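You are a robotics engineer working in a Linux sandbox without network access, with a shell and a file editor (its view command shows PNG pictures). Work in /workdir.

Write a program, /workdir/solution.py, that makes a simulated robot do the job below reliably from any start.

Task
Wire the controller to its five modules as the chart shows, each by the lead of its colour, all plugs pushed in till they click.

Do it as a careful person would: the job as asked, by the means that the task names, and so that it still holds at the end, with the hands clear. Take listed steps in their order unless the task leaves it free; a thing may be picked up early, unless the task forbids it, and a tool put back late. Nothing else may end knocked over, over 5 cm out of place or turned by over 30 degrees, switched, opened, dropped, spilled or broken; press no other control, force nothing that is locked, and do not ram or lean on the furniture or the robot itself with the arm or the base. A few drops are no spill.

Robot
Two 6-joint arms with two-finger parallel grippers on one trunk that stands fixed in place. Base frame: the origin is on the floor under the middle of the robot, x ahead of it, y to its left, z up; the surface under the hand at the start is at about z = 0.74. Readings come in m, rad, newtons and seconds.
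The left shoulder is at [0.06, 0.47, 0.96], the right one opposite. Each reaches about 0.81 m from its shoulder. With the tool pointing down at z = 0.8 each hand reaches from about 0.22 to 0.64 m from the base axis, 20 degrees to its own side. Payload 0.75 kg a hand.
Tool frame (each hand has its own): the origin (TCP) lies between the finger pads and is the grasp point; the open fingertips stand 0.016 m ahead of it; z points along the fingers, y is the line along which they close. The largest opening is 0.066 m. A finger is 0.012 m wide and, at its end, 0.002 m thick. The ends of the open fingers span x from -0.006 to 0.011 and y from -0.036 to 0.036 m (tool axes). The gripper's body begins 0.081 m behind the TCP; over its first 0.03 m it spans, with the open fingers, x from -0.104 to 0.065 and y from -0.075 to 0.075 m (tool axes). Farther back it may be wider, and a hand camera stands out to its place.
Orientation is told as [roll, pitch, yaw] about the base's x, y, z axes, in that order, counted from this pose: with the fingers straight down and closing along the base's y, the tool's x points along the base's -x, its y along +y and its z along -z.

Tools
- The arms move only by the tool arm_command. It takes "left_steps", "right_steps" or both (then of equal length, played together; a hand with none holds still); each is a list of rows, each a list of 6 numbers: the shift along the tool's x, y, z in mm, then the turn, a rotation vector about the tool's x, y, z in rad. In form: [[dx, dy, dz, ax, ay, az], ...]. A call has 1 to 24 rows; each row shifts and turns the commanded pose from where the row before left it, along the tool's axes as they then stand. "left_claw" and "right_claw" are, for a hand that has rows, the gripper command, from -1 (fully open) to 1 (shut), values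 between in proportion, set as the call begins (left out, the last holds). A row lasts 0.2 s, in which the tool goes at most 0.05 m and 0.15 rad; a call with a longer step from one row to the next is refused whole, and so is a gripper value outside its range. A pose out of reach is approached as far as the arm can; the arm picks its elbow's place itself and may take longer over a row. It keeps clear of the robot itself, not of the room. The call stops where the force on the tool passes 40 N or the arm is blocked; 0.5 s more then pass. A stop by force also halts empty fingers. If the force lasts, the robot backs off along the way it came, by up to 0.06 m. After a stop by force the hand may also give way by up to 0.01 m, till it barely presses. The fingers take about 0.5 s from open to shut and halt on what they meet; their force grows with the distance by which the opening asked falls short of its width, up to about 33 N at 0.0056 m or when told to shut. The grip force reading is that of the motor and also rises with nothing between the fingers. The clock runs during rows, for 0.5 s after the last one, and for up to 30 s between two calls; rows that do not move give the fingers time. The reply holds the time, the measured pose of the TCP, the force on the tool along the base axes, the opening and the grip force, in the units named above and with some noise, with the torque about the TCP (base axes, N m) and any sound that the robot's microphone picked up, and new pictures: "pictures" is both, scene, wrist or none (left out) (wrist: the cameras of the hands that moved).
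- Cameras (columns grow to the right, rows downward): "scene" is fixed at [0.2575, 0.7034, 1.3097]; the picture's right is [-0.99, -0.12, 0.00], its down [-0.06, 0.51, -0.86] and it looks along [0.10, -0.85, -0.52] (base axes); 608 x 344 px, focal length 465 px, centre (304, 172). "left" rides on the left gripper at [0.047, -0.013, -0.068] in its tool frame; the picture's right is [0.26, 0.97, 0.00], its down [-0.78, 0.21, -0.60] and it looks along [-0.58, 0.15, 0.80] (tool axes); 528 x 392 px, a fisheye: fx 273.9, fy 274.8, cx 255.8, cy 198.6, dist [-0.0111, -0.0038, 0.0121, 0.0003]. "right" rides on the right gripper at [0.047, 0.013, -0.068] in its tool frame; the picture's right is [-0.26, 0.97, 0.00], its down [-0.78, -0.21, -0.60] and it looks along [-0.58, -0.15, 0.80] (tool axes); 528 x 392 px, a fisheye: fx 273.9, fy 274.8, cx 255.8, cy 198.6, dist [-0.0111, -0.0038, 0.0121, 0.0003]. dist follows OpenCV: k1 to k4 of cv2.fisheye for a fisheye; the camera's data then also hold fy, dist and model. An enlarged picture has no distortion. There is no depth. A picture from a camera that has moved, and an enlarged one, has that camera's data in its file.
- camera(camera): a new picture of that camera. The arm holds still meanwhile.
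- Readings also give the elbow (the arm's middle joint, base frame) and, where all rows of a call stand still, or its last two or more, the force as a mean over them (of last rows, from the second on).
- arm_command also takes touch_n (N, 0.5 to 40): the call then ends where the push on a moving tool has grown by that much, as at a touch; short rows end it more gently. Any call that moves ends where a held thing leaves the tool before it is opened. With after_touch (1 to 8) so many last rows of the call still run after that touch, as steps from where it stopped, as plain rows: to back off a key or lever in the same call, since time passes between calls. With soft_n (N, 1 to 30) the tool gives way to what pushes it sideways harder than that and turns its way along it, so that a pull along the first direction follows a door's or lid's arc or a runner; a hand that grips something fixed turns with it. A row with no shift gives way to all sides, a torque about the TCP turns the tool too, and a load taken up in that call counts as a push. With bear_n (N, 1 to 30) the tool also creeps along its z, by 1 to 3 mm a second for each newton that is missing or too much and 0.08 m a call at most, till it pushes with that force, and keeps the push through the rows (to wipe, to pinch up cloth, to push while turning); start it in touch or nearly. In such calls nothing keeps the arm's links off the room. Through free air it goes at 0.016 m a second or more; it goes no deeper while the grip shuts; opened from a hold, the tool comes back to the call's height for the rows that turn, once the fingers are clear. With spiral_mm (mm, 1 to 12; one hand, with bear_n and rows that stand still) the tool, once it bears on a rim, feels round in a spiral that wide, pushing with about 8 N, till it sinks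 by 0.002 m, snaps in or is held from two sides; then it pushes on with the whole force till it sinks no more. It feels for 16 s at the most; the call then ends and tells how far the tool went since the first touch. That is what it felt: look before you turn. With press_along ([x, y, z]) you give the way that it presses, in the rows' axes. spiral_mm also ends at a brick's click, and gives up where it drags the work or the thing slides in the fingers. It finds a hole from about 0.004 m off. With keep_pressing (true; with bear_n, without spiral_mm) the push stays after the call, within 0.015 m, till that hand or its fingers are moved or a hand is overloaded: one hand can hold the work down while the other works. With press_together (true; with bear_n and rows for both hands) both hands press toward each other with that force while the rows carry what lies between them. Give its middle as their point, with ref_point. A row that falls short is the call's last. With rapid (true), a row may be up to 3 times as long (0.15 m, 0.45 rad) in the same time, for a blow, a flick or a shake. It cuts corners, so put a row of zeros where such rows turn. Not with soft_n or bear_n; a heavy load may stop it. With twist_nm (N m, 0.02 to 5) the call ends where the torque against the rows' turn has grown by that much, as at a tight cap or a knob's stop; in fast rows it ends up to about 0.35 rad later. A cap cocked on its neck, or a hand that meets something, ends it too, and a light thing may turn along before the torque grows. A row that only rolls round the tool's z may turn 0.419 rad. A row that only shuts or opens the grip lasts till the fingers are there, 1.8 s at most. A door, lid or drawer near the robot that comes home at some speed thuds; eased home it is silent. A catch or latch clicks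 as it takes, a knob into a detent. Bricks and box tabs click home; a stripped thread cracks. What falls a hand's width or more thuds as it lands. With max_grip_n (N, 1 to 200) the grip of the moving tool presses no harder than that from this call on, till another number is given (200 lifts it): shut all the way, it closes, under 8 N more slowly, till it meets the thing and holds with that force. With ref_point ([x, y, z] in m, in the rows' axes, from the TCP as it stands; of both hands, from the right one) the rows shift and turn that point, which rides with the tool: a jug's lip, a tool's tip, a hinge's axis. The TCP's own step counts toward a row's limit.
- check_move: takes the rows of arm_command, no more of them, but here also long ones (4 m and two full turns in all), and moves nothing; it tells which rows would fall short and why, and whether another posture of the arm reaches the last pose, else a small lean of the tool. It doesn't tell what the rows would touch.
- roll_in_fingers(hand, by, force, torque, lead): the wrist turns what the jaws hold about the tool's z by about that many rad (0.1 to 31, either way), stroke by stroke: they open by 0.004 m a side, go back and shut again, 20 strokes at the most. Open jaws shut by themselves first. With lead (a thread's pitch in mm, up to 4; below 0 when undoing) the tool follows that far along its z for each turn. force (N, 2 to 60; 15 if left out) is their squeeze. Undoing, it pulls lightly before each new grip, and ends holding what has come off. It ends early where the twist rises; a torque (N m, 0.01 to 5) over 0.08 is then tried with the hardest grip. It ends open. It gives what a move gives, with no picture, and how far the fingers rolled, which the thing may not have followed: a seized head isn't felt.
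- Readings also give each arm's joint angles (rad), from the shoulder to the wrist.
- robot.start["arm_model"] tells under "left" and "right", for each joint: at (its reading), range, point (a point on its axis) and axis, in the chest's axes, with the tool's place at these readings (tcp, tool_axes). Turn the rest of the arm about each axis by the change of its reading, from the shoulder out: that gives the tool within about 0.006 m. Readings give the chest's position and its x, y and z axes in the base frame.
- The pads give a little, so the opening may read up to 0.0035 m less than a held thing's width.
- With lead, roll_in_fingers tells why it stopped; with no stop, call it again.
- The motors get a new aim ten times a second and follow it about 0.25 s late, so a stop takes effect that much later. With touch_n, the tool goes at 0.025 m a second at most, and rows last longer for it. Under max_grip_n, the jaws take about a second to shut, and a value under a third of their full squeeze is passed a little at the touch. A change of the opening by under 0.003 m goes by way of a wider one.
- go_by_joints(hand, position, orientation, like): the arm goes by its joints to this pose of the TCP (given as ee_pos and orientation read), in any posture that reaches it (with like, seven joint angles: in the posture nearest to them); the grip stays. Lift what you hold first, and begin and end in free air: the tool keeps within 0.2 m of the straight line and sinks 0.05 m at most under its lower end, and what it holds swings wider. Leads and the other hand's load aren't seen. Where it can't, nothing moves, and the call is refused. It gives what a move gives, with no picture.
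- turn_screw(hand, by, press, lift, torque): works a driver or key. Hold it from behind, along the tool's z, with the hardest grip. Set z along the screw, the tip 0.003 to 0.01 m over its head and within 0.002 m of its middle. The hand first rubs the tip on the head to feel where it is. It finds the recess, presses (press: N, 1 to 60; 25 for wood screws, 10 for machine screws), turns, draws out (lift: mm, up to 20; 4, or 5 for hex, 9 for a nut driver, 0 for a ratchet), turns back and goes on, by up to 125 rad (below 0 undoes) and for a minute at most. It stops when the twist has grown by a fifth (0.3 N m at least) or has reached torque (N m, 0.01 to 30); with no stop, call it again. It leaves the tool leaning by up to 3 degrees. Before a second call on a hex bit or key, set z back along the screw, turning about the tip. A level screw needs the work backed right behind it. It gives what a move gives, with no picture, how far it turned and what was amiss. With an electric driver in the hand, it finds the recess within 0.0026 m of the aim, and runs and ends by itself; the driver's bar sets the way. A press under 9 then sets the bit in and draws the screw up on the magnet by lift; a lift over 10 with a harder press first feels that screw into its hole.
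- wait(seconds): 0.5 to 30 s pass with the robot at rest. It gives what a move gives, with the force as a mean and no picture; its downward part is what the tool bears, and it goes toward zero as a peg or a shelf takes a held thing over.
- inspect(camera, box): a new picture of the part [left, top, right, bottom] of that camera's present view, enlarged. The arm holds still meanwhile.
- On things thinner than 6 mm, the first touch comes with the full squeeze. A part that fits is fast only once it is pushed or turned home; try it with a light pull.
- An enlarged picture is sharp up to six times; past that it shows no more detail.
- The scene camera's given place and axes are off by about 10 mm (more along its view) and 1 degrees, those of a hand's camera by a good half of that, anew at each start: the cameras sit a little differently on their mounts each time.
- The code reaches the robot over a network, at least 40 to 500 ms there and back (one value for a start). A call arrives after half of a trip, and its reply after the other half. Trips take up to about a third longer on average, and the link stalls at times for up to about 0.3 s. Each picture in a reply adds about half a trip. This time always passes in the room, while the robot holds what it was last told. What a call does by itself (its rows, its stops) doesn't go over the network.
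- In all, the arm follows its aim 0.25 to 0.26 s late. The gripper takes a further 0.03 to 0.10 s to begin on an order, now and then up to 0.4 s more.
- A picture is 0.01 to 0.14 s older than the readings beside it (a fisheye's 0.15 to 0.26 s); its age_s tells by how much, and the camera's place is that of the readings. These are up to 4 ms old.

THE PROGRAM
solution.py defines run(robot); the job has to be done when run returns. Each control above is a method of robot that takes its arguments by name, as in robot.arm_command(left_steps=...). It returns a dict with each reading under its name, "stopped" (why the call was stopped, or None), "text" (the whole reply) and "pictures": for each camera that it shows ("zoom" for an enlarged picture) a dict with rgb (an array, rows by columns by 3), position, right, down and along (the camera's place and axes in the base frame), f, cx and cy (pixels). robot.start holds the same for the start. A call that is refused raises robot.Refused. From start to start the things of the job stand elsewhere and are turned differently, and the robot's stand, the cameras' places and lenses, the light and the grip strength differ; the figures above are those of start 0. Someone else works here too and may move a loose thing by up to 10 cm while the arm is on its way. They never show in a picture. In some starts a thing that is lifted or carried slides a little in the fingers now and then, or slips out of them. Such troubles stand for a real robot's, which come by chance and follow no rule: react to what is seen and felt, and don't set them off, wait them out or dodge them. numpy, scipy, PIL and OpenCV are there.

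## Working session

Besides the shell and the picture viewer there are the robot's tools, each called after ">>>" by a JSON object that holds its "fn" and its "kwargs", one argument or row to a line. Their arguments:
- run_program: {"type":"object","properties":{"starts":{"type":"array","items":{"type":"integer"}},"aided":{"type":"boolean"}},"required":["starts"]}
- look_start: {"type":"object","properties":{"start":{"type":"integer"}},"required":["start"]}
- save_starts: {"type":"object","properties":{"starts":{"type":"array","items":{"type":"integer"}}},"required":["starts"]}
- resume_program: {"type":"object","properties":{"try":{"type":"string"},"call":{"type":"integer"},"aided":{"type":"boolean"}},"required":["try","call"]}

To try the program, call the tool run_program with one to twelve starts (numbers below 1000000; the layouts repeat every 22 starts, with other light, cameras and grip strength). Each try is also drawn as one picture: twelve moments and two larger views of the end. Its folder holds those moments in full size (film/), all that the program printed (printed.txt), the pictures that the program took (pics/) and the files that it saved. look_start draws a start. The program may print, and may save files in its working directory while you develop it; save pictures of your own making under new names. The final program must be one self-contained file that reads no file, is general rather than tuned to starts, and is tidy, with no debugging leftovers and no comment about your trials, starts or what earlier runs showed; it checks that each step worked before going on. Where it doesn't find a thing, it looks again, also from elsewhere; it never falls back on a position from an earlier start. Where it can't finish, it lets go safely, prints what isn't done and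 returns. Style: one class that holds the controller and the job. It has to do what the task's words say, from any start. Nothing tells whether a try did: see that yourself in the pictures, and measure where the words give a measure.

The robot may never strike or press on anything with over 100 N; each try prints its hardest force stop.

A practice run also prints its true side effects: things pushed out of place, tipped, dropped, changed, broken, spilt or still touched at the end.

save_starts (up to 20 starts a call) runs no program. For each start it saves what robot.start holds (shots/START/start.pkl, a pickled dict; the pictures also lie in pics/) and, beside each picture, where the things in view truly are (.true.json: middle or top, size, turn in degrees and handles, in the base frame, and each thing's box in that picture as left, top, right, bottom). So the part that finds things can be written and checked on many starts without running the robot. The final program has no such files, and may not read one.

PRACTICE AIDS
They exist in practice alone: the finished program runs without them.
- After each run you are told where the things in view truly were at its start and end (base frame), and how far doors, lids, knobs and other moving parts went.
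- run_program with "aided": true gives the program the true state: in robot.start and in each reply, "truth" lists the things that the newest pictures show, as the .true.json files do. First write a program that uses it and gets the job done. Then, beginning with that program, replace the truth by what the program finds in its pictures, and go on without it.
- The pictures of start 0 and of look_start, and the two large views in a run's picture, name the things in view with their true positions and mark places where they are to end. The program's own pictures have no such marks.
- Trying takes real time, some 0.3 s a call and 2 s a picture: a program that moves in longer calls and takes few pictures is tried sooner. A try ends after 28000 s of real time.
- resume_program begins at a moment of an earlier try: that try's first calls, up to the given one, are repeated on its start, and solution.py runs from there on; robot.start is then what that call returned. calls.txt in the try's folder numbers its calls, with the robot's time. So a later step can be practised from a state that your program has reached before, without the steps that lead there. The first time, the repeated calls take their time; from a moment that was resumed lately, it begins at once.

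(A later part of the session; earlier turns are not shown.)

```bash
cd /workdir && cat src/b_vision.py
```

```text
# ---------------------------------------------------------------- pictures

def nominal_mount(name):
    side = 1 if name == "left" else -1
    along, right = unit(np.array([-0.577, 0.153 * side, 0.802])), np.array([0.256 * side, 0.967, 0])
    right = unit(right - along * (right @ along))
    return pose(np.c_[right, np.cross(along, right), along], [0.0476, -0.0127 * side, -0.0678])


def project(view, points):
    """Pixels of points in the camera's frame."""
    x, y, z = np.moveaxis(points, -1, 0)
    if view.dist is None:
        scale = 1 / np.maximum(z, 1e-3)
    else:
        radius = np.hypot(x, y) + 1e-9
        angle = np.arctan2(radius, z)
        scale = angle * np.polyval([*view.dist[::-1], 1], angle ** 2) / radius
    return np.stack([view.cx + view.f * x * scale, view.cy + view.fy * y * scale], -1)


def pixel_rays(view):
    height, width = view.rgb.shape[:2]
    u, v = np.meshgrid((np.arange(width) - view.cx) / view.f, (np.arange(height) - view.cy) / view.fy)
    if view.dist is None:
        return unit(np.dstack([u, v, np.ones_like(u)]))
    radius, angles = np.hypot(u, v) + 1e-9, np.linspace(0, 1.5, 200)
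    angle = np.interp(radius, angles * np.polyval([*view.dist[::-1], 1], angles ** 2), angles)
    return np.dstack([u / radius * np.sin(angle), v / radius * np.sin(angle), np.cos(angle)])


def sample(image, pixels):
    flat = pixels.reshape(-1, 2).astype(np.float32)
    padded = np.vstack([flat, np.zeros((-len(flat) % 1024, 2), np.float32)]).reshape(-1, 1024, 2)
    values = cv2.remap(image, padded, None, cv2.INTER_LINEAR, borderMode=cv2.BORDER_REPLICATE)
    return values.reshape(-1, *image.shape[2:])[:len(flat)].reshape(*pixels.shape[:-1], *image.shape[2:])


def visible(view, pixels, margin=2):
    size = np.array(view.rgb.shape[1::-1]) - 1
    return np.all((pixels > margin) & (pixels < size - margin), -1) & (sample(view.hidden, pixels) == 0)


def read_map(view, name, points, unseen):
    """The share of one colour class where points of the bench frame appear."""
    pixels = project(view, apply(inv(view.camera), points))
    return np.where(visible(view, pixels), sample(view.maps[name], pixels), unseen)


def edge_line(start, end, count, outward):
    """Edge samples (given in mm): each a point, a second one along the edge and a third one outward."""
    start, end = np.array(start, float), np.array(end, float)
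    points = start + np.outer((np.arange(count) + 0.5) / count, end - start)
    return np.stack([points, points + 0.2 * unit(end - start), points + 0.2 * unit(np.array(outward))], 1) * MM


def find_edges(view, samples, colours, reach):
    """Looks across each sample for the nearest strong drop of its colour: found, visible, where, normal."""
    pixels = project(view, samples)
    centre, along = pixels[:, 0], unit(pixels[:, 1] - pixels[:, 0])
    normal = np.c_[along[:, 1], -along[:, 0]]
    normal *= np.sign(((pixels[:, 2] - centre) * normal).sum(1))[:, None]
    offsets, blur = np.arange(-reach - 1, reach + 2.0), max(1.0, reach / 8)
    strip = sample(cv2.GaussianBlur(view.rgb, (0, 0), blur), centre[:, None] + offsets[:, None] * normal[:, None])
    value = (strip * colours[:, None]).sum(2)
    drop = (value[:, :-2] - value[:, 2:]) / (strip.mean((1, 2))[:, None] + 20) * blur
    peak = (drop[:, 1:-1] >= drop[:, :-2]) & (drop[:, 1:-1] >= drop[:, 2:])
    best = np.argmax(peak * drop[:, 1:-1] * np.exp(-(offsets[2:-2] / reach) ** 2), 1)
    before, top, after = (drop[np.arange(len(best)), best + k] for k in range(3))
    offset = offsets[best + 2] + 0.5 * (before - after) / np.minimum(before - 2 * top + after, -1e-6)
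    seen = visible(view, centre, reach / 2 + 2) & (samples[:, 0, 2] > 0)
    return seen & (top >= np.maximum(before, after)) & (top > 0.03), seen, centre + normal * offset[:, None], normal


def fit_edges(models, spread, reaches, sigma=1.0):
    """Fits six pose numbers, zero at first and of the given spread, to edges in pictures.

    Each model is (view, function from the numbers to edge samples in the camera's frame, edge colours).
    """
    x = np.zeros(6)
    for reach in reaches:
        edges = [find_edges(view, outline(x), colours, max(3, int(reach))) for view, outline, colours in models]
        found, seen, where, normal = (np.concatenate(part) for part in zip(*edges))

        def misses(y):
            pixels = np.concatenate([project(view, outline(y)[:, 0]) for view, outline, _ in models])
            return np.where(found, ((pixels - where) * normal).sum(1), 1e3)

        miss, step = misses(x), np.zeros(6)
        jacobian = np.stack([(misses(x + d) - miss) / 0.01 for d in np.diag(spread * 0.01)], 1)
        for scale in np.geomspace(max(reach, sigma), max(sigma, reach / 5), 6):
            weighted = jacobian.T / (2 * scale * (1 + ((miss + jacobian @ step) / scale) ** 2)) ** 2
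            information = weighted @ jacobian + np.eye(6)
            step = -np.linalg.solve(information, weighted @ miss + x / spread)
        x = x + step * spread
    on_edge = abs(miss + jacobian @ step) < 1.5 * sigma
    return Record(x=x, covariance=inv(information) * np.outer(spread, spread), on_edge=on_edge,
                  hits=on_edge.sum(), share=on_edge.sum() / max(1, seen.sum()))


# ---------------------------------------------------------------- the fingers

def finger_lines(opening, side):
    """A finger's tip edge, front edge and outer rear edge in the tool's frame (mm)."""
    w = opening / 2 / MM
    lines = [((3.5, w - 0.08, 16.09), (-2.15, w - 0.17, 15.91), 8, (0, 0, 1)),
             ((-2.15, w - 0.17, 15.91), (-13.06, w + 2.88, -14), 14, (-1, 0, 0)),
             ((7.4, w + 2.2, 16), (13.57, w + 14.99, -14), 14, (1, 0.3, 0.5))]
    flip = np.array([1, side, 1])
    return [(start * flip, end * flip, count, outward * flip) for start, end, count, outward in lines]


def fit_mount(views, mount):
    """Where the camera sits on the hand, from the fingers' outlines."""
    def model(view):
        edges = np.concatenate([edge_line(*line) for side in (-1, 1) for line in finger_lines(view.opening, side)])
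        return view, lambda x: apply(inv(nudged(mount, x)), edges), np.tile(-GREY, (len(edges), 1))

    fit = fit_edges([model(view) for view in views], np.repeat([4 * MM, 0.007], 3), (40, 30, 20, 12, 6, 4))
    fit.mount = nudged(mount, fit.x)
    return fit


def finger_mask(view, mount):
    """The pixels that show a finger or lie outside the lens's circle."""
    hidden = view.rays[..., 2] < np.cos(1.07)
    flat = view.rays[..., :2] / np.maximum(view.rays[..., 2:], 0.1)
    for side in (-1, 1):
        _, front, rear = finger_lines(view.opening, side)
        inner = rear[0] - side * 2.3 * Y, rear[1] - side * 13.5 * Y
        corners = apply(inv(mount), np.array([front[:2], rear[:2], inner]) * MM)
        tips, roots = np.moveaxis(corners[..., :2] / corners[..., 2:], 1, 0)
        sides = ConvexHull(np.vstack([tips, tips + 12 * (roots - tips)])).equations
        hidden |= np.all(flat @ sides[:, :2].T + sides[:, 2] < 0.012, -1)
    return hidden.astype(np.uint8)


# ---------------------------------------------------------------- the modules

def is_port(name):
    return name.startswith(("IN", "OUT"))


def face_edges():
    """Edge samples of the holes, the controller's panels and the feet, their colours, and the holes' names."""
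    parts, angles = [], (np.arange(12) + 0.5) * np.pi / 6
    radial = np.c_[0 * angles, np.cos(angles), np.sin(angles)]
    for name, y in SOCKETS.items():
        rim = socket_place(name) / MM + 3.2 * radial
        parts.append((np.stack([rim, rim + 0.2 * np.cross(X, radial), rim + 0.2 * radial], 1) * MM, -GREY, name))
        if is_port(name):
            for side, z in ((-1, 21.9), (1, 78.1)):
                parts.append((edge_line((0, y + side * 18.5, 21.9), (0, y + side * 18.5, 78.1), 7, side * Y), GREY, ""))
                parts.append((edge_line((0, y - 18.5, z), (0, y + 18.5, z), 6, side * Z), GREY, ""))
            parts.append((edge_line((0, y - 20, -0.2), (0, y + 20, -0.2), 5, -Z), -GREY, ""))
        else:
            parts.append((edge_line((0, y - 22, 1.4), (0, y + 22, 1.4), 8, -Z), (1, 0, -0.4), ""))
    samples, colours, names = zip(*parts)
    counts = [len(part) for part in samples]
    return np.concatenate(samples), np.repeat(colours, counts, 0), np.repeat(names, counts)


def fit_faces(view, camera, spread, reaches):
    """The camera's pose in the bench frame, from the edges on the modules' faces."""
    samples, colours, names = face_edges()
    model = view, lambda x: apply(inv(swung(camera, x)), samples), colours
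    fit = fit_edges([model], np.repeat(spread, 3), np.array(reaches) * view.f / 274)
    fit.camera, fit.holes = swung(camera, fit.x), Counter(names[fit.on_edge])
    return fit


def tones(rgb):
    """Brightness, warmth and greenness; light and colour cast only add to them."""
    red, green, blue = np.moveaxis(np.log(rgb + 6.0), -1, 0)
    return np.stack([(red + green + blue) / 3, red - blue, green - (red + blue) / 2], -1)


def search_faces(view, span):
    """Finds the row of modules by its colours, up to span to either side of where it is expected."""
    y, z = (grid.ravel() for grid in np.meshgrid(np.arange(-298, 243, 6.0), np.arange(-18, 76, 6.0)))
    paint = np.where(z[:, None] < 2, (90, 120, 150), (35, 40, 50))
    for name, middle in SOCKETS.items():
        if is_port(name):
            paint[(abs(y - middle) < 20.1) & (z > 22)] = (100, 150, 115) if name[0] == "I" else (160, 130, 100)
        else:
            paint[(abs(y - middle) < 28) & (z > 2)] = (140, 143, 145)
    points, stress = np.c_[0 * y, y, z] * MM, (0.4, 1, 2)
    image = (tones(cv2.GaussianBlur(view.rgb, (0, 0), view.f / 140)) * stress).astype(np.float32)
    slides, guesses = np.arange(-span, span, 0.006), []
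    for pitch, roll in itertools.product(np.radians(np.arange(-8, 8.1, 1.6)), np.radians(np.arange(-7.5, 7.6, 3))):
        camera = swung(view.camera, np.array([0, 0, 0, roll, pitch, 0]))
        seen = apply(inv(camera), points - slides[:, None, None] * Y)
        pixels = project(view, seen)
        weight = (visible(view, pixels) / (norm(seen, axis=-1) + 0.1) ** 2 + 1e-9)[..., None]
        a, b = ((v - (v * weight).sum(1, keepdims=True) / weight.sum(1, keepdims=True)) * np.sqrt(weight)
                for v in (sample(image, pixels), tones(paint) * stress))
        match = (a * b).sum((1, 2)) / (norm(a, axis=(1, 2)) * norm(b, axis=(1, 2)) + 1e-9)
        match *= np.minimum(1, (weight > 1e-6).sum((1, 2)) / 250)
        guesses += [(score, slide, camera) for score, slide in zip(match, slides)]
    fits = []
    while guesses and len(fits) < 4:
        _, slide, camera = max(guesses, key=lambda guess: guess[0])
        guesses = [guess for guess in guesses if abs(guess[1] - slide) > 0.013]
        fit = Record(camera=shifted(camera, slide * Y))
        for reaches in ((12, 12, 10, 8, 6), (10, 8, 6, 4), (6, 4, 3)):
            fit = fit_faces(view, fit.camera, (12 * MM, 0.05), reaches)
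        fits.append(fit)
    return max(fits, key=lambda fit: fit.hits * fit.share ** 2)


# ---------------------------------------------------------------- the leads

def classify(view):
    """Gives the view a map for the bare bench and for each lead's colour, judged against the bench."""
    rgb = cv2.GaussianBlur(view.rgb, (0, 0), max(0.7, view.f / 400))
    light, warm, green = np.moveaxis(tones(rgb), -1, 0)
    rays, eye = view.rays @ view.camera[:3, :3].T, view.camera[:3, 3]
    x, y, _ = np.moveaxis(eye + rays * eye[2] / np.maximum(-rays[..., 2:], 1e-3), -1, 0)
    shown = view.hidden == 0
    on_bench = shown & (abs(x + 0.163) < 0.158) & (abs(y + 0.04) < 0.32)
    if on_bench.sum() < 500:
        on_bench = shown
    bare = on_bench & (abs(warm - np.percentile(warm[on_bench], 25)) < 0.1)
    warm, green = warm - np.median(warm[bare]), green - np.median(green[bare])
    dull = ramp(abs(green), 0.2, 0.1)
    bench = ramp(abs(warm), 0.2, 0.1) * dull
    weight, size = cv2.erode(bench * on_bench, np.ones((3, 3))) + 1e-6 * on_bench, (int(view.f / 9) | 1,) * 2
    total, count = (cv2.blur(cv2.blur(v, size), size) for v in (light * weight, weight))
    light = light - total / (count + 1e-12)
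    grey = ramp(warm, 0.08, 0.2) * ramp(warm, 0.8, 0.6) * dull
    maps = {"green": ramp(green, 0.15, 0.35) * ramp(warm, 0.7, 0.5),
            "yellow": ramp(warm, 0.6, 1.0) * ramp(green, 0, 0.15),
            "red": ramp(warm, 0.5, 0.8) * ramp(green, -0.1, -0.25),
            "white": grey * ramp(light, 0, 0.25),
            "black": np.maximum(grey * ramp(light, -0.05, -0.35), dull * ramp(warm, 0.7, 0.5) * ramp(light, -0.6, -0.9)),
            "bench": bench}
    view.maps = {name: image.astype(np.float32) for name, image in maps.items()}
    view.bench = np.median(rgb[bare], 0)


def plug_likeness(view, colour, centres, axes):
    """How well plugs with these centres and axes match the colour maps, 1 at best."""
    facing = view.camera[:3, 3] - centres
    facing = unit(facing - axes * (facing * axes).sum(-1, keepdims=True))
    frames = np.stack([axes, np.cross(axes, facing), facing], -2)

    def share(lengths, widths, radius=0, name=colour, unseen=0.3):
        spots = [(s, t, np.sqrt(max(radius ** 2 - t * t, 0))) for s in lengths for t in widths]
        values = read_map(view, name, centres[:, None] + np.array(spots) * MM @ frames, unseen)
        return values.reshape(-1, len(lengths), len(widths))

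    body = share((-13, -9, -4, 0, 4), (-5, 0, 5), 7.5, unseen=0.1).mean((1, 2))
    cone = share((-18, -21, -24, -27), (0,), 2).mean((1, 2))
    cable = share((-31, -35, -39), (-3, 0, 3)).max(2).mean(1)
    collar = 1 - (share((9, 12), (-3, 0, 3), 7, "bench") + 0.5 * share((9, 12), (-3, 0, 3), 7)).mean((1, 2))
    beside = share((-12, -8, -4, 0, 4), (-10.5, 10.5)).mean((1, 2))
    neck = share((-21, -24, -27), (-7, 7)).mean((1, 2))
    ahead = share((29, 33, 37), (-2, 2)).mean((1, 2))
    return (3 * body + cone + cable + collar - 1.5 * beside - neck - ahead) / 6


def find_plugs(view, colour):
    """The plugs of one colour that lie on the bench in this view, scored by their colours and their outline."""
    points, eye = CELLS + PLUG_RADIUS * Z, view.camera[:3, 3]
    near = norm(points - eye, axis=-1) < 2 * eye[2]
    blobs = cv2.GaussianBlur(read_map(view, colour, points, 0) * near, (0, 0), 4.5 * MM / CELL)
    blobs *= cv2.GaussianBlur(read_map(view, "bench", points, 0.5), (0, 0), 20 * MM / CELL) > 0.2
    steps = np.arange(-4.5, 4.6, 1.5) * MM
    dx, dy, yaw = (grid.ravel() for grid in np.meshgrid(steps, steps, np.radians(np.arange(-180, 180, 10))))
    axes, guesses = np.c_[np.cos(yaw), np.sin(yaw), 0 * yaw], []
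    while blobs.max() > 0.5 and len(guesses) < 24:
        peak = points[np.unravel_index(np.argmax(blobs), blobs.shape)]
        blobs[norm(points - peak, axis=-1) < 13 * MM] = 0
        centres = peak + np.c_[dx, dy, 0 * dx] + 5 * MM * axes
        scores = plug_likeness(view, colour, centres, axes)
        best = np.argmax(scores)
        guesses.append((scores[best], lying(*centres[best, :2], yaw[best])))
    plugs = []
    for likeness, frame in guesses:
        if likeness > 0.55:
            fit = fit_plug(view, frame, colour, ON_BENCH)
            plugs.append(Record(colour=colour, frame=levelled(fit.frame), score=(likeness + fit.hits / 50) / 2))
    return distinct([plug for plug in plugs if plug.score > 0.5])


def distinct(plugs):
    """The plugs from best to worst, less those that overlap a better one."""
    kept, body = [], np.outer([-20, -10, 0, 10], X * MM)
    for plug in sorted(plugs, key=lambda plug: -plug.score):
        if all(norm(apply(plug.frame, body)[:, None] - apply(other.frame, body), axis=-1).min() > 10 * MM
               for other in kept):
            kept.append(plug)
    return kept


def plug_outline(plug):
    """Edge samples of a plug posed in the camera's frame, and their kinds: body, band, nose."""
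    centre, axis = plug[:3, 3], plug[:3, 0]
    facing = axis * (centre @ axis) - centre
    distance, facing = max(norm(facing) / MM, 8), unit(facing)

    def spots(s, radius, angle):
        ring = np.outer(np.cos(angle), facing) + np.outer(np.sin(angle), np.cross(axis, facing))
        return centre + (np.outer(s, axis) + np.reshape(radius, (-1, 1)) * ring) * MM

    parts = []
    for side, (ends, radii, count) in itertools.product((-1, 1), (((-12, 5), (7.3, 7.3), 9), ((-18, -24), (4, 3.1), 4))):
        s, radius = np.linspace(*ends, count), np.linspace(*radii, count)
        angle, slope = side * np.arccos(radius / distance), np.diff(radii) / np.diff(ends)
        parts.append((spots(s, radius, angle), spots(s + 0.2, radius + 0.2 * slope, angle),
                      spots(s, radius + 0.2, angle), [0] * count))
    flanks = np.outer([-1, 1], np.linspace(0, 0.45, 4)) + [[-0.45], [0.45]]
    for s, radius, angle, kind in ((6.1, 7.1, np.linspace(-1.1, 1.1, 11), 1), (14.5, 6.8, flanks.ravel(), 2),
                                   (-14.8, 6.9, np.pi + (flanks + [[-0.5], [0.5]]).ravel(), 0)):
        parts.append((spots(s, radius, angle), spots(s, radius, angle + 0.02),
                      spots(s + 0.2 * np.sign(s), radius, angle), [kind] * len(angle)))
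    *points, kinds = (np.concatenate(part) for part in zip(*parts))
    return np.stack(points, 1), kinds


def fit_plug(view, frame, colour, spread):
    """Refines a plug's pose by its outline."""
    paint, seen = np.array(PAINT[colour], float), inv(view.camera) @ frame
    body = unit(paint if colour == "black" else paint - paint.mean())
    colours = np.array([body, unit(GREY) if colour == "white" else body, unit(X - Z)]) / view.balance
    model = view, lambda x: plug_outline(nudged(seen, x))[0], colours[plug_outline(seen)[1]]
    scale = view.f * MM / norm(seen[:3, 3])
    fit = fit_edges([model], np.array(spread), scale * np.array([6, 4.5, 3.5, 2.5, 1.5, 1]), max(1, 0.3 * scale))
    fit.frame = nudged(frame, fit.x)
    return fit
```

```bash
cd /workdir && sed -n 1,420p src/c_job.py
```

```text
# ---------------------------------------------------------------- the job

class Wiring:
    """Drives the arms and works through the chart. A step that fails raises RuntimeError."""

    def __init__(self, robot):
        self.robot, start = robot, robot.start
        self.arms = [make_arm(name, start["arm_model"][name], np.array(start["chest position"]))
                     for name in ("left", "right")]
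        self.seated, self.loose, self.room = set(), [], None
        self.heard, self.setbacks = Counter(), Counter()
        self.read(start)

    # ---- moving

    def read(self, reply):
        for arm in self.arms:
            if f"{arm.name}_ee_pos" in reply:
                rotation = Rotation.from_euler("xyz", reply[f"{arm.name}_orientation"]).as_matrix() @ FINGERS_DOWN
                joints = np.array(reply[f"{arm.name}_joint angles"])[JOINTS]
                arm.q = inverse(arm, pose(rotation, reply[f"{arm.name}_ee_pos"]), joints)[0]
                arm.opening = reply[f"{arm.name}_opening"]
        self.heard.update(sound for sound in ("snap", "pop") if sound in str(reply.get("heard")))
        return reply

    def command(self, arm, rows, opening=None):
        claw = {} if opening is None else {f"{arm.name}_claw": 1 - 2 * opening / FULL_OPENING}
        for first in range(0, len(rows), 24):
            reply = self.read(self.robot.arm_command(**{f"{arm.name}_steps": rows[first:first + 24]}, **claw))
            if reply["stopped"]:
                arm.aim = arm.q
                raise RuntimeError(reply["stopped"])

    def glide(self, arm, goal, pace, least=0.0, opening=None, load=0.0):
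        """One straight move of the tool; each joint that has to turn first takes up its friction."""
        target, miss = inverse(arm, goal, arm.q, arm.errors)
        if miss > 3 * MM or np.any(np.clip(target, *arm.limits.T) != target):
            target = posture(arm, goal, bend=0.2)
        if target is None:
            raise RuntimeError("a pose is out of reach")
        levers = norm(forward(arm, arm.q)[1][:3], axis=0) + 0.03
        sense = np.sign(target - arm.q) * (abs(target - arm.q) * levers > least)
        sag, band = friction(arm, arm.q)
        lead = (arm.aim - arm.q - sag) / band
        lead = np.where(sense, sense * np.clip(lead * sense, 0.9, 1.5), np.clip(lead, -1, 1))
        start = arm.aim if np.any(load) else arm.q + sag + lead * band
        sag, band = friction(arm, target)
        end = np.where(sense, target, arm.q) + sag + lead * band + load
        rows = rows_between(arm, arm.aim, start) + rows_between(arm, start, end, pace) + [STILL]
        arm.aim = end
        self.command(arm, rows, opening)

    def move(self, arm, goal, tolerance=None, opening=None):
        """Takes the tool to a pose in the bench frame; with a tolerance, slowly and till it is there."""
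        if not tolerance:
            self.glide(arm, goal, STEADY if arm.opening < 0.02 else FAST, opening=opening)
            return
        for _ in range(4):
            self.glide(arm, goal, SLOW, 0.3 * tolerance, opening)
            left = gap(self.tool(arm), goal)
            if norm(left[:3]) < tolerance and norm(left[3:]) < 0.02:
                return

    def relax(self, arm):
        """Takes all push off the hand."""
        aim, arm.aim = arm.aim, arm.q + friction(arm, arm.q)[0]
        self.command(arm, rows_between(arm, aim, arm.aim, STEADY))

    def tool(self, arm):
        return forward(arm, arm.q, arm.errors)[0]

    def rise(self, arm):
        tool = self.tool(arm)
        if tool[2, 3] < CARRY_HEIGHT - 0.02:
            self.move(arm, shifted(tool, (CARRY_HEIGHT - tool[2, 3]) * Z))

    def rest(self, arm):
        """Parks the arm high at its own side, which also makes its commanded pose exactly known."""
        if not arm.resting:
            self.rise(arm)
            place = [0.3, 0.38 * arm.side, 1.05]
            arm.aim = inverse(arm, pose(FINGERS_DOWN, place), EASY_POSTURE)[0]
            self.read(self.robot.go_by_joints(hand=arm.name, position=place, orientation=[0, 0, 0],
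                                              like=np.insert(arm.aim, 2, 0).tolist()))
            arm.resting = True

    def travel(self, arm, goal, tolerance=None, opening=None):
        """Up, across and down to the goal, with the other arm out of the way."""
        for other in self.arms:
            if other is not arm:
                self.rest(other)
        arm.resting = False
        self.rise(arm)
        if goal[2, 3] < CARRY_HEIGHT - 0.02:
            self.move(arm, shifted(goal, (CARRY_HEIGHT - goal[2, 3]) * Z), opening=opening)
        self.move(arm, goal, tolerance, opening)

    def set_fingers(self, arm, opening):
        self.command(arm, [STILL] * 4, opening)

    # ---- looking

    def look(self, arm, box=None):
        reply = self.robot.inspect(camera=arm.name, box=box) if box else self.robot.camera(camera=arm.name)
        picture = self.read(reply)["pictures"]["zoom" if box else arm.name]
        view = Record(rgb=picture["rgb"].astype(np.float32), f=picture["f"], fy=picture.get("fy", picture["f"]),
                      cx=picture["cx"], cy=picture["cy"], dist=picture.get("dist"), opening=arm.opening,
                      balance=arm.balance, camera=self.tool(arm) @ arm.mount)
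        view.rays = pixel_rays(view)
        view.hidden = finger_mask(view, arm.mount)
        return view

    def learn(self, arm, fit):
        """Improves the arm's model with a sighting of the modules, if that is a clear one."""
        if fit.hits < 60 or fit.share < 0.7:
            return False
        arm.sightings = arm.sightings[-19:] + [(arm.q, fit.camera, fit.covariance)]
        arm.errors = estimate_errors(arm)
        return True

    def calibrate(self, arm):
        """Finds the camera's place on the hand, then the hand's place before the modules."""
        fits = []
        for x, y in ((0.3, 0.12), (0.34, 0.04), (0.3, 0.2)):
            self.travel(arm, pose(FINGERS_DOWN, arm.errors[9:] + [x, y * arm.side, 0.92]), opening=FULL_OPENING)
            views = [self.look(arm, [110, 10, 430, 330])]
            self.set_fingers(arm, FULL_OPENING / 2)
            views.append(self.look(arm, [150, 50, 390, 290]))
            for view in views:
                view.hidden[:] = 0
            fits.append(fit_mount(views, arm.mount))
            if fits[-1].share > 0.75:
                break
        arm.mount = max(fits, key=lambda fit: fit.hits).mount
        for x, y, z in ((0.33, 0.08, 0.88), (0.36, 0, 0.86), (0.3, 0.15, 0.9), (0.36, 0.12, 0.92)):
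            place = arm.errors[9:] + [x, y + 0.03 * (arm.side - 1), z]
            self.travel(arm, pose(tilted(35), place), opening=FULL_OPENING)
            fit = search_faces(self.look(arm), 0.16)
            if fit.hits > 110 and fit.share > 0.8 and self.learn(arm, fit):
                return
        raise RuntimeError("the modules were not found")

    def survey(self):
        """Looks along the whole bench for the loose plugs and for free room."""
        found, bare, nearest = [], np.zeros(CELLS.shape[:2]), np.full(CELLS.shape[:2], np.inf)
        for y in STATIONS[::-1] if self.arms[0].resting else STATIONS:
            arm = self.arms[int(y < self.arms[0].errors[10])]
            self.travel(arm, pose(tilted(-3), [-0.21, y, 0.2]), opening=FULL_OPENING)
            view = self.look(arm)
            fit = fit_faces(view, view.camera, (8 * MM, 0.03), (12, 10, 8, 6, 4, 3))
            if self.learn(arm, fit):
                view.camera = fit.camera
            classify(view)
            arm.balance = view.bench / view.bench.mean()
            found += [plug for colour in CHART if self.open_sockets(colour) for plug in find_plugs(view, colour)]
            seen = read_map(view, "bench", CELLS + 2 * MM * Z, -1)
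            distance = np.where(seen < 0, np.inf, norm(CELLS - view.camera[:3, 3], axis=-1))
            bare, nearest = np.where(distance < nearest, seen, bare), np.minimum(distance, nearest)
        self.room = cv2.distanceTransform((bare > 0.4).astype(np.uint8), cv2.DIST_L2, 3) * CELL
        self.loose = []
        for colour in CHART:
            self.loose += distinct([plug for plug in found if plug.colour == colour])[:len(self.open_sockets(colour))]

    def open_sockets(self, colour):
        return [name for name in CHART[colour] if name not in self.seated]

    def in_hand(self, arm, view, colour, held):
        """The held plug's pose in the tool's frame."""
        tool = view.camera @ inv(arm.mount)
        fits = [fit_plug(view, nudged(tool @ held, np.array([x * MM, 0, z * MM, 0, pitch, 0])), colour, IN_HAND)
                for x, z, pitch in ((0, 0, 0), (4, 0, 0), (-4, 0, 0), (0, -5, 0), (0, 0, 0.25), (0, 0, -0.25))]
        best = max(fits, key=lambda fit: fit.hits + 2 * (fit is fits[0]))
        if arm.opening < 0.009 or best.hits < 18:
            raise RuntimeError("the plug does not sit in the fingers as it should")
        return inv(tool) @ best.frame

    # ---- handling a plug

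    def pick(self, arm, plug, tilt):
        """Grips a plug by its body and lifts it; gives its pose in the tool's frame."""
        frame, grip = plug.frame, grip_frame(tilt)
        self.travel(arm, shifted(frame, HOVER * Z) @ inv(grip), opening=GRIP_OPENING)
        for _ in range(3):
            view = self.look(arm, HOVER_BOX)
            classify(view)
            found = [other.frame for other in find_plugs(view, plug.colour)]
            if not found:
                raise RuntimeError("the plug is not where it was seen")
            seen = min(found, key=lambda other: norm(gap(other, frame) * [1, 1, 0, 0, 0, 0.02]))
            off, frame = gap(frame, seen), seen
            if norm(off[:2]) < 0.015 and abs(off[5]) < 0.4:
                break
            self.approach(arm, frame, grip, HOVER)
        self.approach(arm, frame, grip, 13 * MM, 2 * MM)
        fit = fit_plug(self.look(arm, GRIP_BOX), frame, plug.colour, ON_BENCH)
        if fit.hits < 15:
            raise RuntimeError("the plug is not where it was seen")
        self.approach(arm, levelled(fit.frame), grip, 0, 1.5 * MM)
        held = inv(self.tool(arm)) @ levelled(fit.frame)
        self.set_fingers(arm, 0)
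        if not 0.011 < arm.opening < 0.0155:
            raise RuntimeError("the fingers did not close on the plug alone")
        self.rise(arm)
        held[1, 3] = 0
        held[:3, :3] = grip[:3, :3]
        return self.in_hand(arm, self.look(arm, GRIP_BOX), plug.colour, held)

    def approach(self, arm, frame, grip, height, tolerance=None):
        if not self.can_hold(arm, frame, grip):
            raise RuntimeError("the plug is out of reach")
        self.move(arm, shifted(frame, height * Z) @ inv(grip), tolerance)

    def lay_down(self, arm, held, spot):
        """Comes down along the plug's own line, so that the cable trails behind it."""
        self.travel(arm, shifted(spot, 0.07 * Z - 0.04 * spot[:3, 0]) @ inv(held))
        self.move(arm, shifted(spot, 1.5 * MM * Z) @ inv(held), 3 * MM)
        self.let_go(arm)

    def let_go(self, arm):
        self.set_fingers(arm, GRIP_OPENING)
        self.rise(arm)

    def insert(self, arm, colour, name, held):
        """Lines the plug up by sight and pushes it in till it clicks."""
        roll = self.roll_for(arm, name, held)
        if roll is None:
            raise RuntimeError("the socket is out of reach with this grip")
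        self.travel(arm, at_socket(name, 25 * MM, roll) @ inv(held))
        for aside, above in ((0.5, 0), (0.5, 0), (1, 1.2), (1, -1.2), (-1, 0)):
            goal = shifted(at_socket(name, 4 * MM, roll), np.array([0, aside * arm.side, above]) * MM)
            held, lined_up = self.line_up(arm, colour, goal, held)
            if self.push(arm, held, lined_up):
                self.seated.add(name)
                self.set_fingers(arm, GRIP_OPENING)
                self.glide(arm, shifted(self.tool(arm), turn(roll * X) @ [-4 * MM, 0, 0.03]), 2 * SLOW)
                return
            self.glide(arm, shifted(lined_up, -8 * MM * X), SLOW)
        raise RuntimeError("the plug did not click")

    def line_up(self, arm, colour, goal, held):
        """Brings the held plug to the goal; gives its pose in the hand, and the tool's pose that goes with the goal."""
        for _ in range(6):
            view = self.look(arm, GRIP_BOX)
            held = self.in_hand(arm, view, colour, held)
            fit = fit_faces(view, view.camera, (3 * MM, 0.012), (10, 8, 6, 4, 3))
            tool = view.camera @ inv(fit.camera) @ goal @ inv(held)
            off = apply(tool @ held, PIN_TIP) - apply(self.tool(arm) @ held, PIN_TIP)
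            if abs(off[0]) < 2.5 * MM and norm(off[1:]) < 1.2 * MM and norm(gap(self.tool(arm), tool)[3:]) < 0.05:
                break
            self.move(arm, tool, 1 * MM)
        return held, tool

    def push(self, arm, held, lined_up):
        """Enters the hole and presses harder step by step; tells whether the plug clicked."""
        snaps, tip = self.heard["snap"], apply(held, PIN_TIP)
        wrench = np.r_[X, np.cross(lined_up[:3, :3] @ tip, X)]
        yielding = forward(arm, arm.q)[1].T @ wrench / STIFFNESS
        for depth, force in ((4, 0), (9, 4), (11, 10), (11, 16), (11, 22)):
            load = np.clip(force * yielding * [0.5, 1, 1, 1, 1, 1], -0.1, 0.1)
            load[0] = np.clip(load[0], -0.06, 0.06)
            self.glide(arm, shifted(lined_up, (4 + depth) * MM * X), 2 * SLOW if force else SLOW / 2, load=load)
            drift = apply(self.tool(arm), tip) - apply(lined_up, tip)
            if self.heard["snap"] > snaps or norm(drift[1:]) > 5 * MM:
                break
        self.relax(arm)
        return self.heard["snap"] > snaps

    # ---- planning

    def can_hold(self, arm, frame, grip):
        tool = frame @ inv(grip)
        return hand_is_clear(tool, GRIP_OPENING) and all(
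            posture(arm, shifted(tool, height * Z)) is not None for height in (0, CARRY_HEIGHT - tool[2, 3]))

    def roll_for(self, arm, name, grip):
        """The least lean to the arm's own side with which it reaches a socket, if any."""
        rolls = np.radians([0, -12, -24]) * arm.side
        return next((roll for roll in rolls if self.can_hold(arm, at_socket(name, -PIN_LENGTH, roll), grip)), None)

    def grips(self, plug, tilts):
        arms = sorted(self.arms, key=lambda arm: arm.side * (arm.errors[10] - plug.frame[1, 3]))
        return [(arm, tilt) for tilt in tilts for arm in arms if self.can_hold(arm, plug.frame, grip_frame(tilt))]

    def free_spot(self, plug, arm, grip, name, takers):
        """Where to lay a plug on its way to a socket: roomy, clear of the leads before it, and in reach."""
        x, y, yaw = (grid.ravel() for grid in np.meshgrid(
            np.arange(-0.26, -0.06, 0.01), np.arange(-0.3, 0.25, 0.01), np.radians(np.arange(-90, 91, 15))))
        centres, axes = np.c_[x, y, 0 * x], np.c_[np.cos(yaw), np.sin(yaw), 0 * x]
        points = centres[:, None] + np.array([-0.02, -0.01, 0, 0.01, 0.02])[:, None] * axes[:, None]
        room = sample(self.room, (points[..., 1::-1] - CELLS[0, 0, 1::-1]) / CELL).min(1)
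        trail = unit(centres - apply(plug.frame, -0.12 * X))
        cost = (abs(y - SOCKETS[name] * MM) * 0.3 + norm(centres - plug.frame[:3, 3], axis=1) * 0.3
                + 0.15 * ramp(room, 0.022, 0.004) + 0.08 * (1 - (trail * axes).sum(1)) + 0.01 * abs(yaw)
                + 2 * np.maximum(-0.31 - (x - 0.1 * axes[:, 0]), 0))
        for colour in itertools.takewhile(lambda colour: colour != plug.colour, CHART):
            if self.open_sockets(colour):
                cost += in_loop(colour, centres, 0.035)
        for other in set(CHART[plug.colour]) & self.seated:
            cost += norm(centres - socket_place(other), axis=1) > 0.26
        cost += np.min([abs(y - arm.errors[10]) * (one.side * (y - arm.errors[10]) < -0.1) for one in takers], 0)
        cost += arm.side * (y - arm.errors[10]) < -0.1
        for best in np.argsort(cost)[:400]:
            spot = lying(x[best], y[best], yaw[best])
            if self.can_hold(arm, spot, grip) and any(
                    self.can_hold(taker, shifted(spot, 0.02 * -taker.side * Y), grip_frame(20)) for taker in takers):
                return spot
        raise RuntimeError("there is no room for the plug")

    def next_plug(self):
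        """The plug to handle now, its socket, and whether it only has to get out of the way."""
        for colour in CHART:
            sockets = sorted(self.open_sockets(colour), key=SOCKETS.get)
            plugs = sorted((plug for plug in self.loose if plug.colour == colour), key=lambda plug: plug.frame[1, 3])
            if not plugs:
                continue
            lead = 0 if np.mean([plug.frame[1, 3] for plug in plugs]) > np.mean([SOCKETS[s] for s in sockets]) * MM else -1
            return plugs[lead], sockets[lead], False
        raise RuntimeError("no loose plug was found")

    def handle(self, plug, name, in_the_way):
        takers = [arm for arm in self.arms if self.roll_for(arm, name, grip_frame(20)) is not None]
        direct = [way for way in self.grips(plug, (20, 28, 16, 36)) if any(way[0] is arm for arm in takers)]
        if direct and not in_the_way:
            arm, tilt = direct[0]
            self.insert(arm, plug.colour, name, self.pick(arm, plug, tilt))
            return
        ways = self.grips(plug, (20, 10, 30, 0, -15, -30))
        if not ways:
            raise RuntimeError("the plug is out of reach")
        arm, tilt = ways[0]
        spot = self.free_spot(plug, arm, grip_frame(tilt), name, self.arms if in_the_way else takers)
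        self.lay_down(arm, self.pick(arm, plug, tilt), spot)

    def recover(self, reason):
        """Lays down what a hand still holds, and lifts the hands."""
        for arm in self.arms:
            if not arm.resting:
                tool = self.tool(arm)
                if 0.009 < arm.opening < 0.022 and tool[2, 3] > 0.025:
                    self.move(arm, shifted(tool, (min(tool[0, 3], -0.11) - tool[0, 3]) * X))
                    self.move(arm, shifted(self.tool(arm), (0.018 - self.tool(arm)[2, 3]) * Z))
                self.let_go(arm)
                self.rest(arm)

    def work(self):
        for arm in self.arms:
            self.rest(arm)
        for arm in self.arms:
            self.calibrate(arm)
        for _ in range(16):
            if len(self.seated) == len(SOCKETS):
                break
            try:
                self.survey()
                self.handle(*self.next_plug())
            except RuntimeError as reason:
                self.recover(reason)
        for arm in self.arms:
            self.rest(arm)


def run(robot):
    Wiring(robot).work()
```

```bash
cd /workdir && cat src/dev.py build.sh sv.py; ls runs; ls runs/015_start18 | head -20; nproc; free -g
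```

```text
# ================================================================ development wrapper
import pickle, time, traceback, os
np.set_printoptions(precision=1, suppress=True, linewidth=170)
LOG = None
LAST = Record(view=None, n=0, calls=0, t=0)
def say(*x):
    print(f'[{LAST.calls} {LAST.t:.0f}s v{LAST.n}]', *x, file=LOG, flush=True)
def brief(frame):
    return f'({frame[0,3]*1000:.0f},{frame[1,3]*1000:.0f},{frame[2,3]*1000:.0f} yaw {np.degrees(np.arctan2(frame[1,0],frame[0,0])):.0f})'
_fit_plug, _fit_faces = fit_plug, fit_faces
def fit_plug(view, frame, colour, spread):
    f = _fit_plug(view, frame, colour, spread)
    view.notes.append(('plug', f.frame, f.hits, f.on_edge, view.camera.copy(), colour))
    return f
def fit_faces(view, camera, spread, reaches):
    f = _fit_faces(view, camera, spread, reaches)
    view.notes.append(('faces', f.camera, f.hits, f.on_edge, f.share, dict(f.holes)))
    return f
class Dev(Wiring):
    views = []
    def read(self, reply):
        if 'pictures' in reply and reply is not self.robot.start or reply is not self.robot.start: LAST.calls += 1
        LAST.reply = reply
        LAST.t = reply.get('time_s', LAST.t)
        if reply.get('heard'): say('HEARD', reply['heard'])
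        if reply.get('stopped'): say('STOP', reply['stopped'][:110], [l for l in reply['text'].split('\n') if 'went' in l])
        if reply.get('truth'): self.truth = reply['truth']
        return super().read(reply)
    def look(self, arm, box=None):
        v = super().look(arm, box); v.notes = []; LAST.n += 1
        v.tag = f'{LAST.n} {arm.name[0]} {traceback.extract_stack()[-2].name}'; v.q = arm.q; v.mount = arm.mount; v.hand = arm.name; v.errors = arm.errors; v.call = LAST.calls
        v.truth = getattr(self, 'truth', None)
        self.slim(); self.views.append(v)
        return v
    def slim(self):
        for k, v in enumerate(self.views[:-3]):
            if hasattr(v, 'rays'):
                d = dict(v.__dict__); d['rgb'] = v.rgb.astype(np.uint8)
                for key in ('rays', 'maps', 'hidden'): d.pop(key, None)
                self.views[k] = Record(**d)
    def move(self, arm, goal, tolerance=None, opening=None):
        c = LAST.calls
        super().move(arm, goal, tolerance, opening)
        left = gap(self.tool(arm), goal)
        if tolerance and norm(left[:3]) > tolerance: say('   move off', left[:3] * 1000, 'tries', LAST.calls - c)
    def learn(self, arm, fit):
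        before = gap(self.tool(arm) @ arm.mount, fit.camera)
        ok = super().learn(arm, fit)
        if not ok or norm(before[:3]) > 0.005: say('   learn', arm.name, ok, fit.hits, round(fit.share, 2), before[:3] * 1000, np.degrees(before[3:]))
        return ok
    def survey(self):
        super().survey()
        say('SURVEY', ' '.join(f'{p.colour[0]}{brief(p.frame)}{p.score:.2f}' for p in sorted(self.loose, key=lambda p: p.colour)))
        self.views[-1].room = self.room; self.views[-1].loose = self.loose
    def handle(self, plug, name, *a):
        say('HANDLE', plug.colour, brief(plug.frame), name, *a)
        super().handle(plug, name, *a)
    def pick(self, arm, plug, *a):
        say('  pick', arm.name, *a)
        return super().pick(arm, plug, *a)
    def approach(self, arm, frame, grip, height, *a):
        say('   approach', brief(frame), round(height * 1000), max(n[2] for n in self.views[-1].notes))
        return super().approach(arm, frame, grip, height, *a)
    def set_fingers(self, arm, opening):
        super().set_fingers(arm, opening)
        if opening == 0: say('   closed', arm.opening)
    def in_hand(self, arm, view, colour, held):
        try:
            h = super().in_hand(arm, view, colour, held)
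        except RuntimeError:
            say('   in hand failed', [int(n[2]) for n in view.notes], arm.opening); raise
        if 'pick' in view.tag: say('   held', h[:3, 3] * 1000, 'tilt', round(np.degrees(np.arcsin(h[2, 0])), 1), [int(n[2]) for n in view.notes])
        view.held = h
        return h
    def line_up(self, arm, colour, goal, held):
        n = LAST.n
        h = super().line_up(arm, colour, goal, held)
        for v in self.views[n - LAST.n:]:
            f = v.notes[-1]
            say('   line', v.tag[:-8], 'tip', (apply(f[1] @ inv(arm.mount) @ v.held, PIN_TIP) - apply(goal, PIN_TIP)) * 1000, 'corr', gap(v.camera, f[1])[:3] * 1000, f[2], round(f[4], 2), 'held', v.held[:3, 3] * 1000, round(np.degrees(np.arcsin(v.held[2, 0]))), max(n[2] for n in v.notes[:-1]))
        return h
    def push(self, arm, held, lined_up):
        self.pushing = held, lined_up
        try: return super().push(arm, held, lined_up)
        finally: self.pushing = None
    pushing = None
    def command(self, arm, rows, opening=None):
        super().command(arm, rows, opening)
        if self.pushing:
            held, lined = self.pushing
            say('   push', (apply(self.tool(arm) @ held, PIN_TIP) - apply(lined @ held, PIN_TIP) - 0.004 * X) * 1000, np.degrees(gap(lined, self.tool(arm))[3:]), 'F', LAST.reply[arm.name + '_contact_force'])
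    def lay_down(self, arm, held, spot):
        say('  lay', brief(spot)); super().lay_down(arm, held, spot)
    def recover(self, reason):
        say('SETBACK', reason); super().recover(reason)
def run(robot):
    global LOG
    LOG = open('log.txt', 'w'); t = time.time(); job = Dev(robot)
    try:
        job.work()
    except Exception:
        say(traceback.format_exc()); print(traceback.format_exc()[-400:])
    say('END', sorted(job.seated), dict(job.heard), f'{time.time()-t:.0f}s real, {time.process_time():.0f}s cpu')
    print('seated', len(job.seated), dict(job.heard), f'{time.time()-t:.0f}s')
    job.views += [None] * 3; job.slim()
    pickle.dump((job.views[:-3], job.arms), open('views.pkl', 'wb'))
#!/bin/sh
cd /workdir
if [ "$1" = final ]; then cat src/a_head.py src/b_vision.py src/c_job.py > solution.py
else cat src/a_head.py src/b_vision.py src/c_job.py src/dev.py > solution.py; fi
cat src/a_head.py src/b_vision.py src/c_job.py > core.py
python3 -c "import solution"
# python3 sv.py run n1,n2,... [cols] [scale] [raw]
import sys,pickle,glob,mont,numpy as np,cv2
from core import *
def load(run):
    d=glob.glob(f'runs/{run}*')[0];return pickle.load(open(d+'/views.pkl','rb'))
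def revive(v):
    v=Record(**v.__dict__);v.rgb=v.rgb.astype(np.float32);v.rays=pixel_rays(v);v.hidden=finger_mask(v,v.mount);return v
def draw(v,raw=False):
    im=np.ascontiguousarray(v.rgb[:,:,::-1]).astype(np.uint8)
    if raw: return im
    plugs=[n for n in v.notes if n[0]=='plug']
    if 'survey' not in v.tag: plugs=sorted(plugs,key=lambda n:-n[2])[:1]
    else: plugs=[n for n in plugs if n[2]>25]
    for n in plugs:
        seen=inv(n[4])@n[1]
        for p,o in zip(project(v,plug_outline(seen)[0][:,0]),n[3]): cv2.circle(im,tuple(int(x) for x in np.round(p)),1 if 'survey' not in v.tag else 0,(0,255,0) if o else (0,0,255),-1)
        p=project(v,apply(seen,PIN_TIP));cv2.drawMarker(im,tuple(int(x) for x in np.round(p)),(255,0,255),0,7)
    for n in [n for n in v.notes if n[0]=='faces'][-1:]:
        for p,o in zip(project(v,apply(inv(n[1]),face_edges()[0][:,0])),n[3]):
            if abs(p).max()<2000: cv2.circle(im,tuple(int(x) for x in np.round(p)),1 if 'survey' not in v.tag else 0,(255,255,0) if o else (0,0,255),-1)
    return im
if __name__=='__main__':
    V,arms=load(sys.argv[1]);ns=[]
    for t in sys.argv[2].split(','):
        a=t.split('-');ns+=list(range(int(a[0]),int(a[-1])+1))
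    cols=int(sys.argv[3]) if len(sys.argv)>3 else 4;sc=float(sys.argv[4]) if len(sys.argv)>4 else 0.8
    mont.mont([np.ascontiguousarray(draw(V[n-1],len(sys.argv)>5)[::-1,::-1]) for n in ns],'tmp/m.png',cols,sc,[V[n-1].tag for n in ns])
002_start1
004_start19
005_start1
005_start18
006_start18
007_start18
007_start3
008_start1
008_start12
008_start18
008_start3
008_start6
008_start8
009_start3
010_start18
011_start18
012_start0
012_start10
012_start13
012_start14
012_start19
012_start2
012_start5
012_start6
013_start18
014_start12
014_start18
014_start3
014_start7
015_start0
015_start12
015_start18
015_start3
015_start7
015_start9
calls.txt
film
film.png
log.txt
pics
printed.txt
solution.py
views.pkl
2
               total        used        free      shared  buff/cache   available
Mem:               3           0           3           0           0           3
Swap:              0           0           0
```

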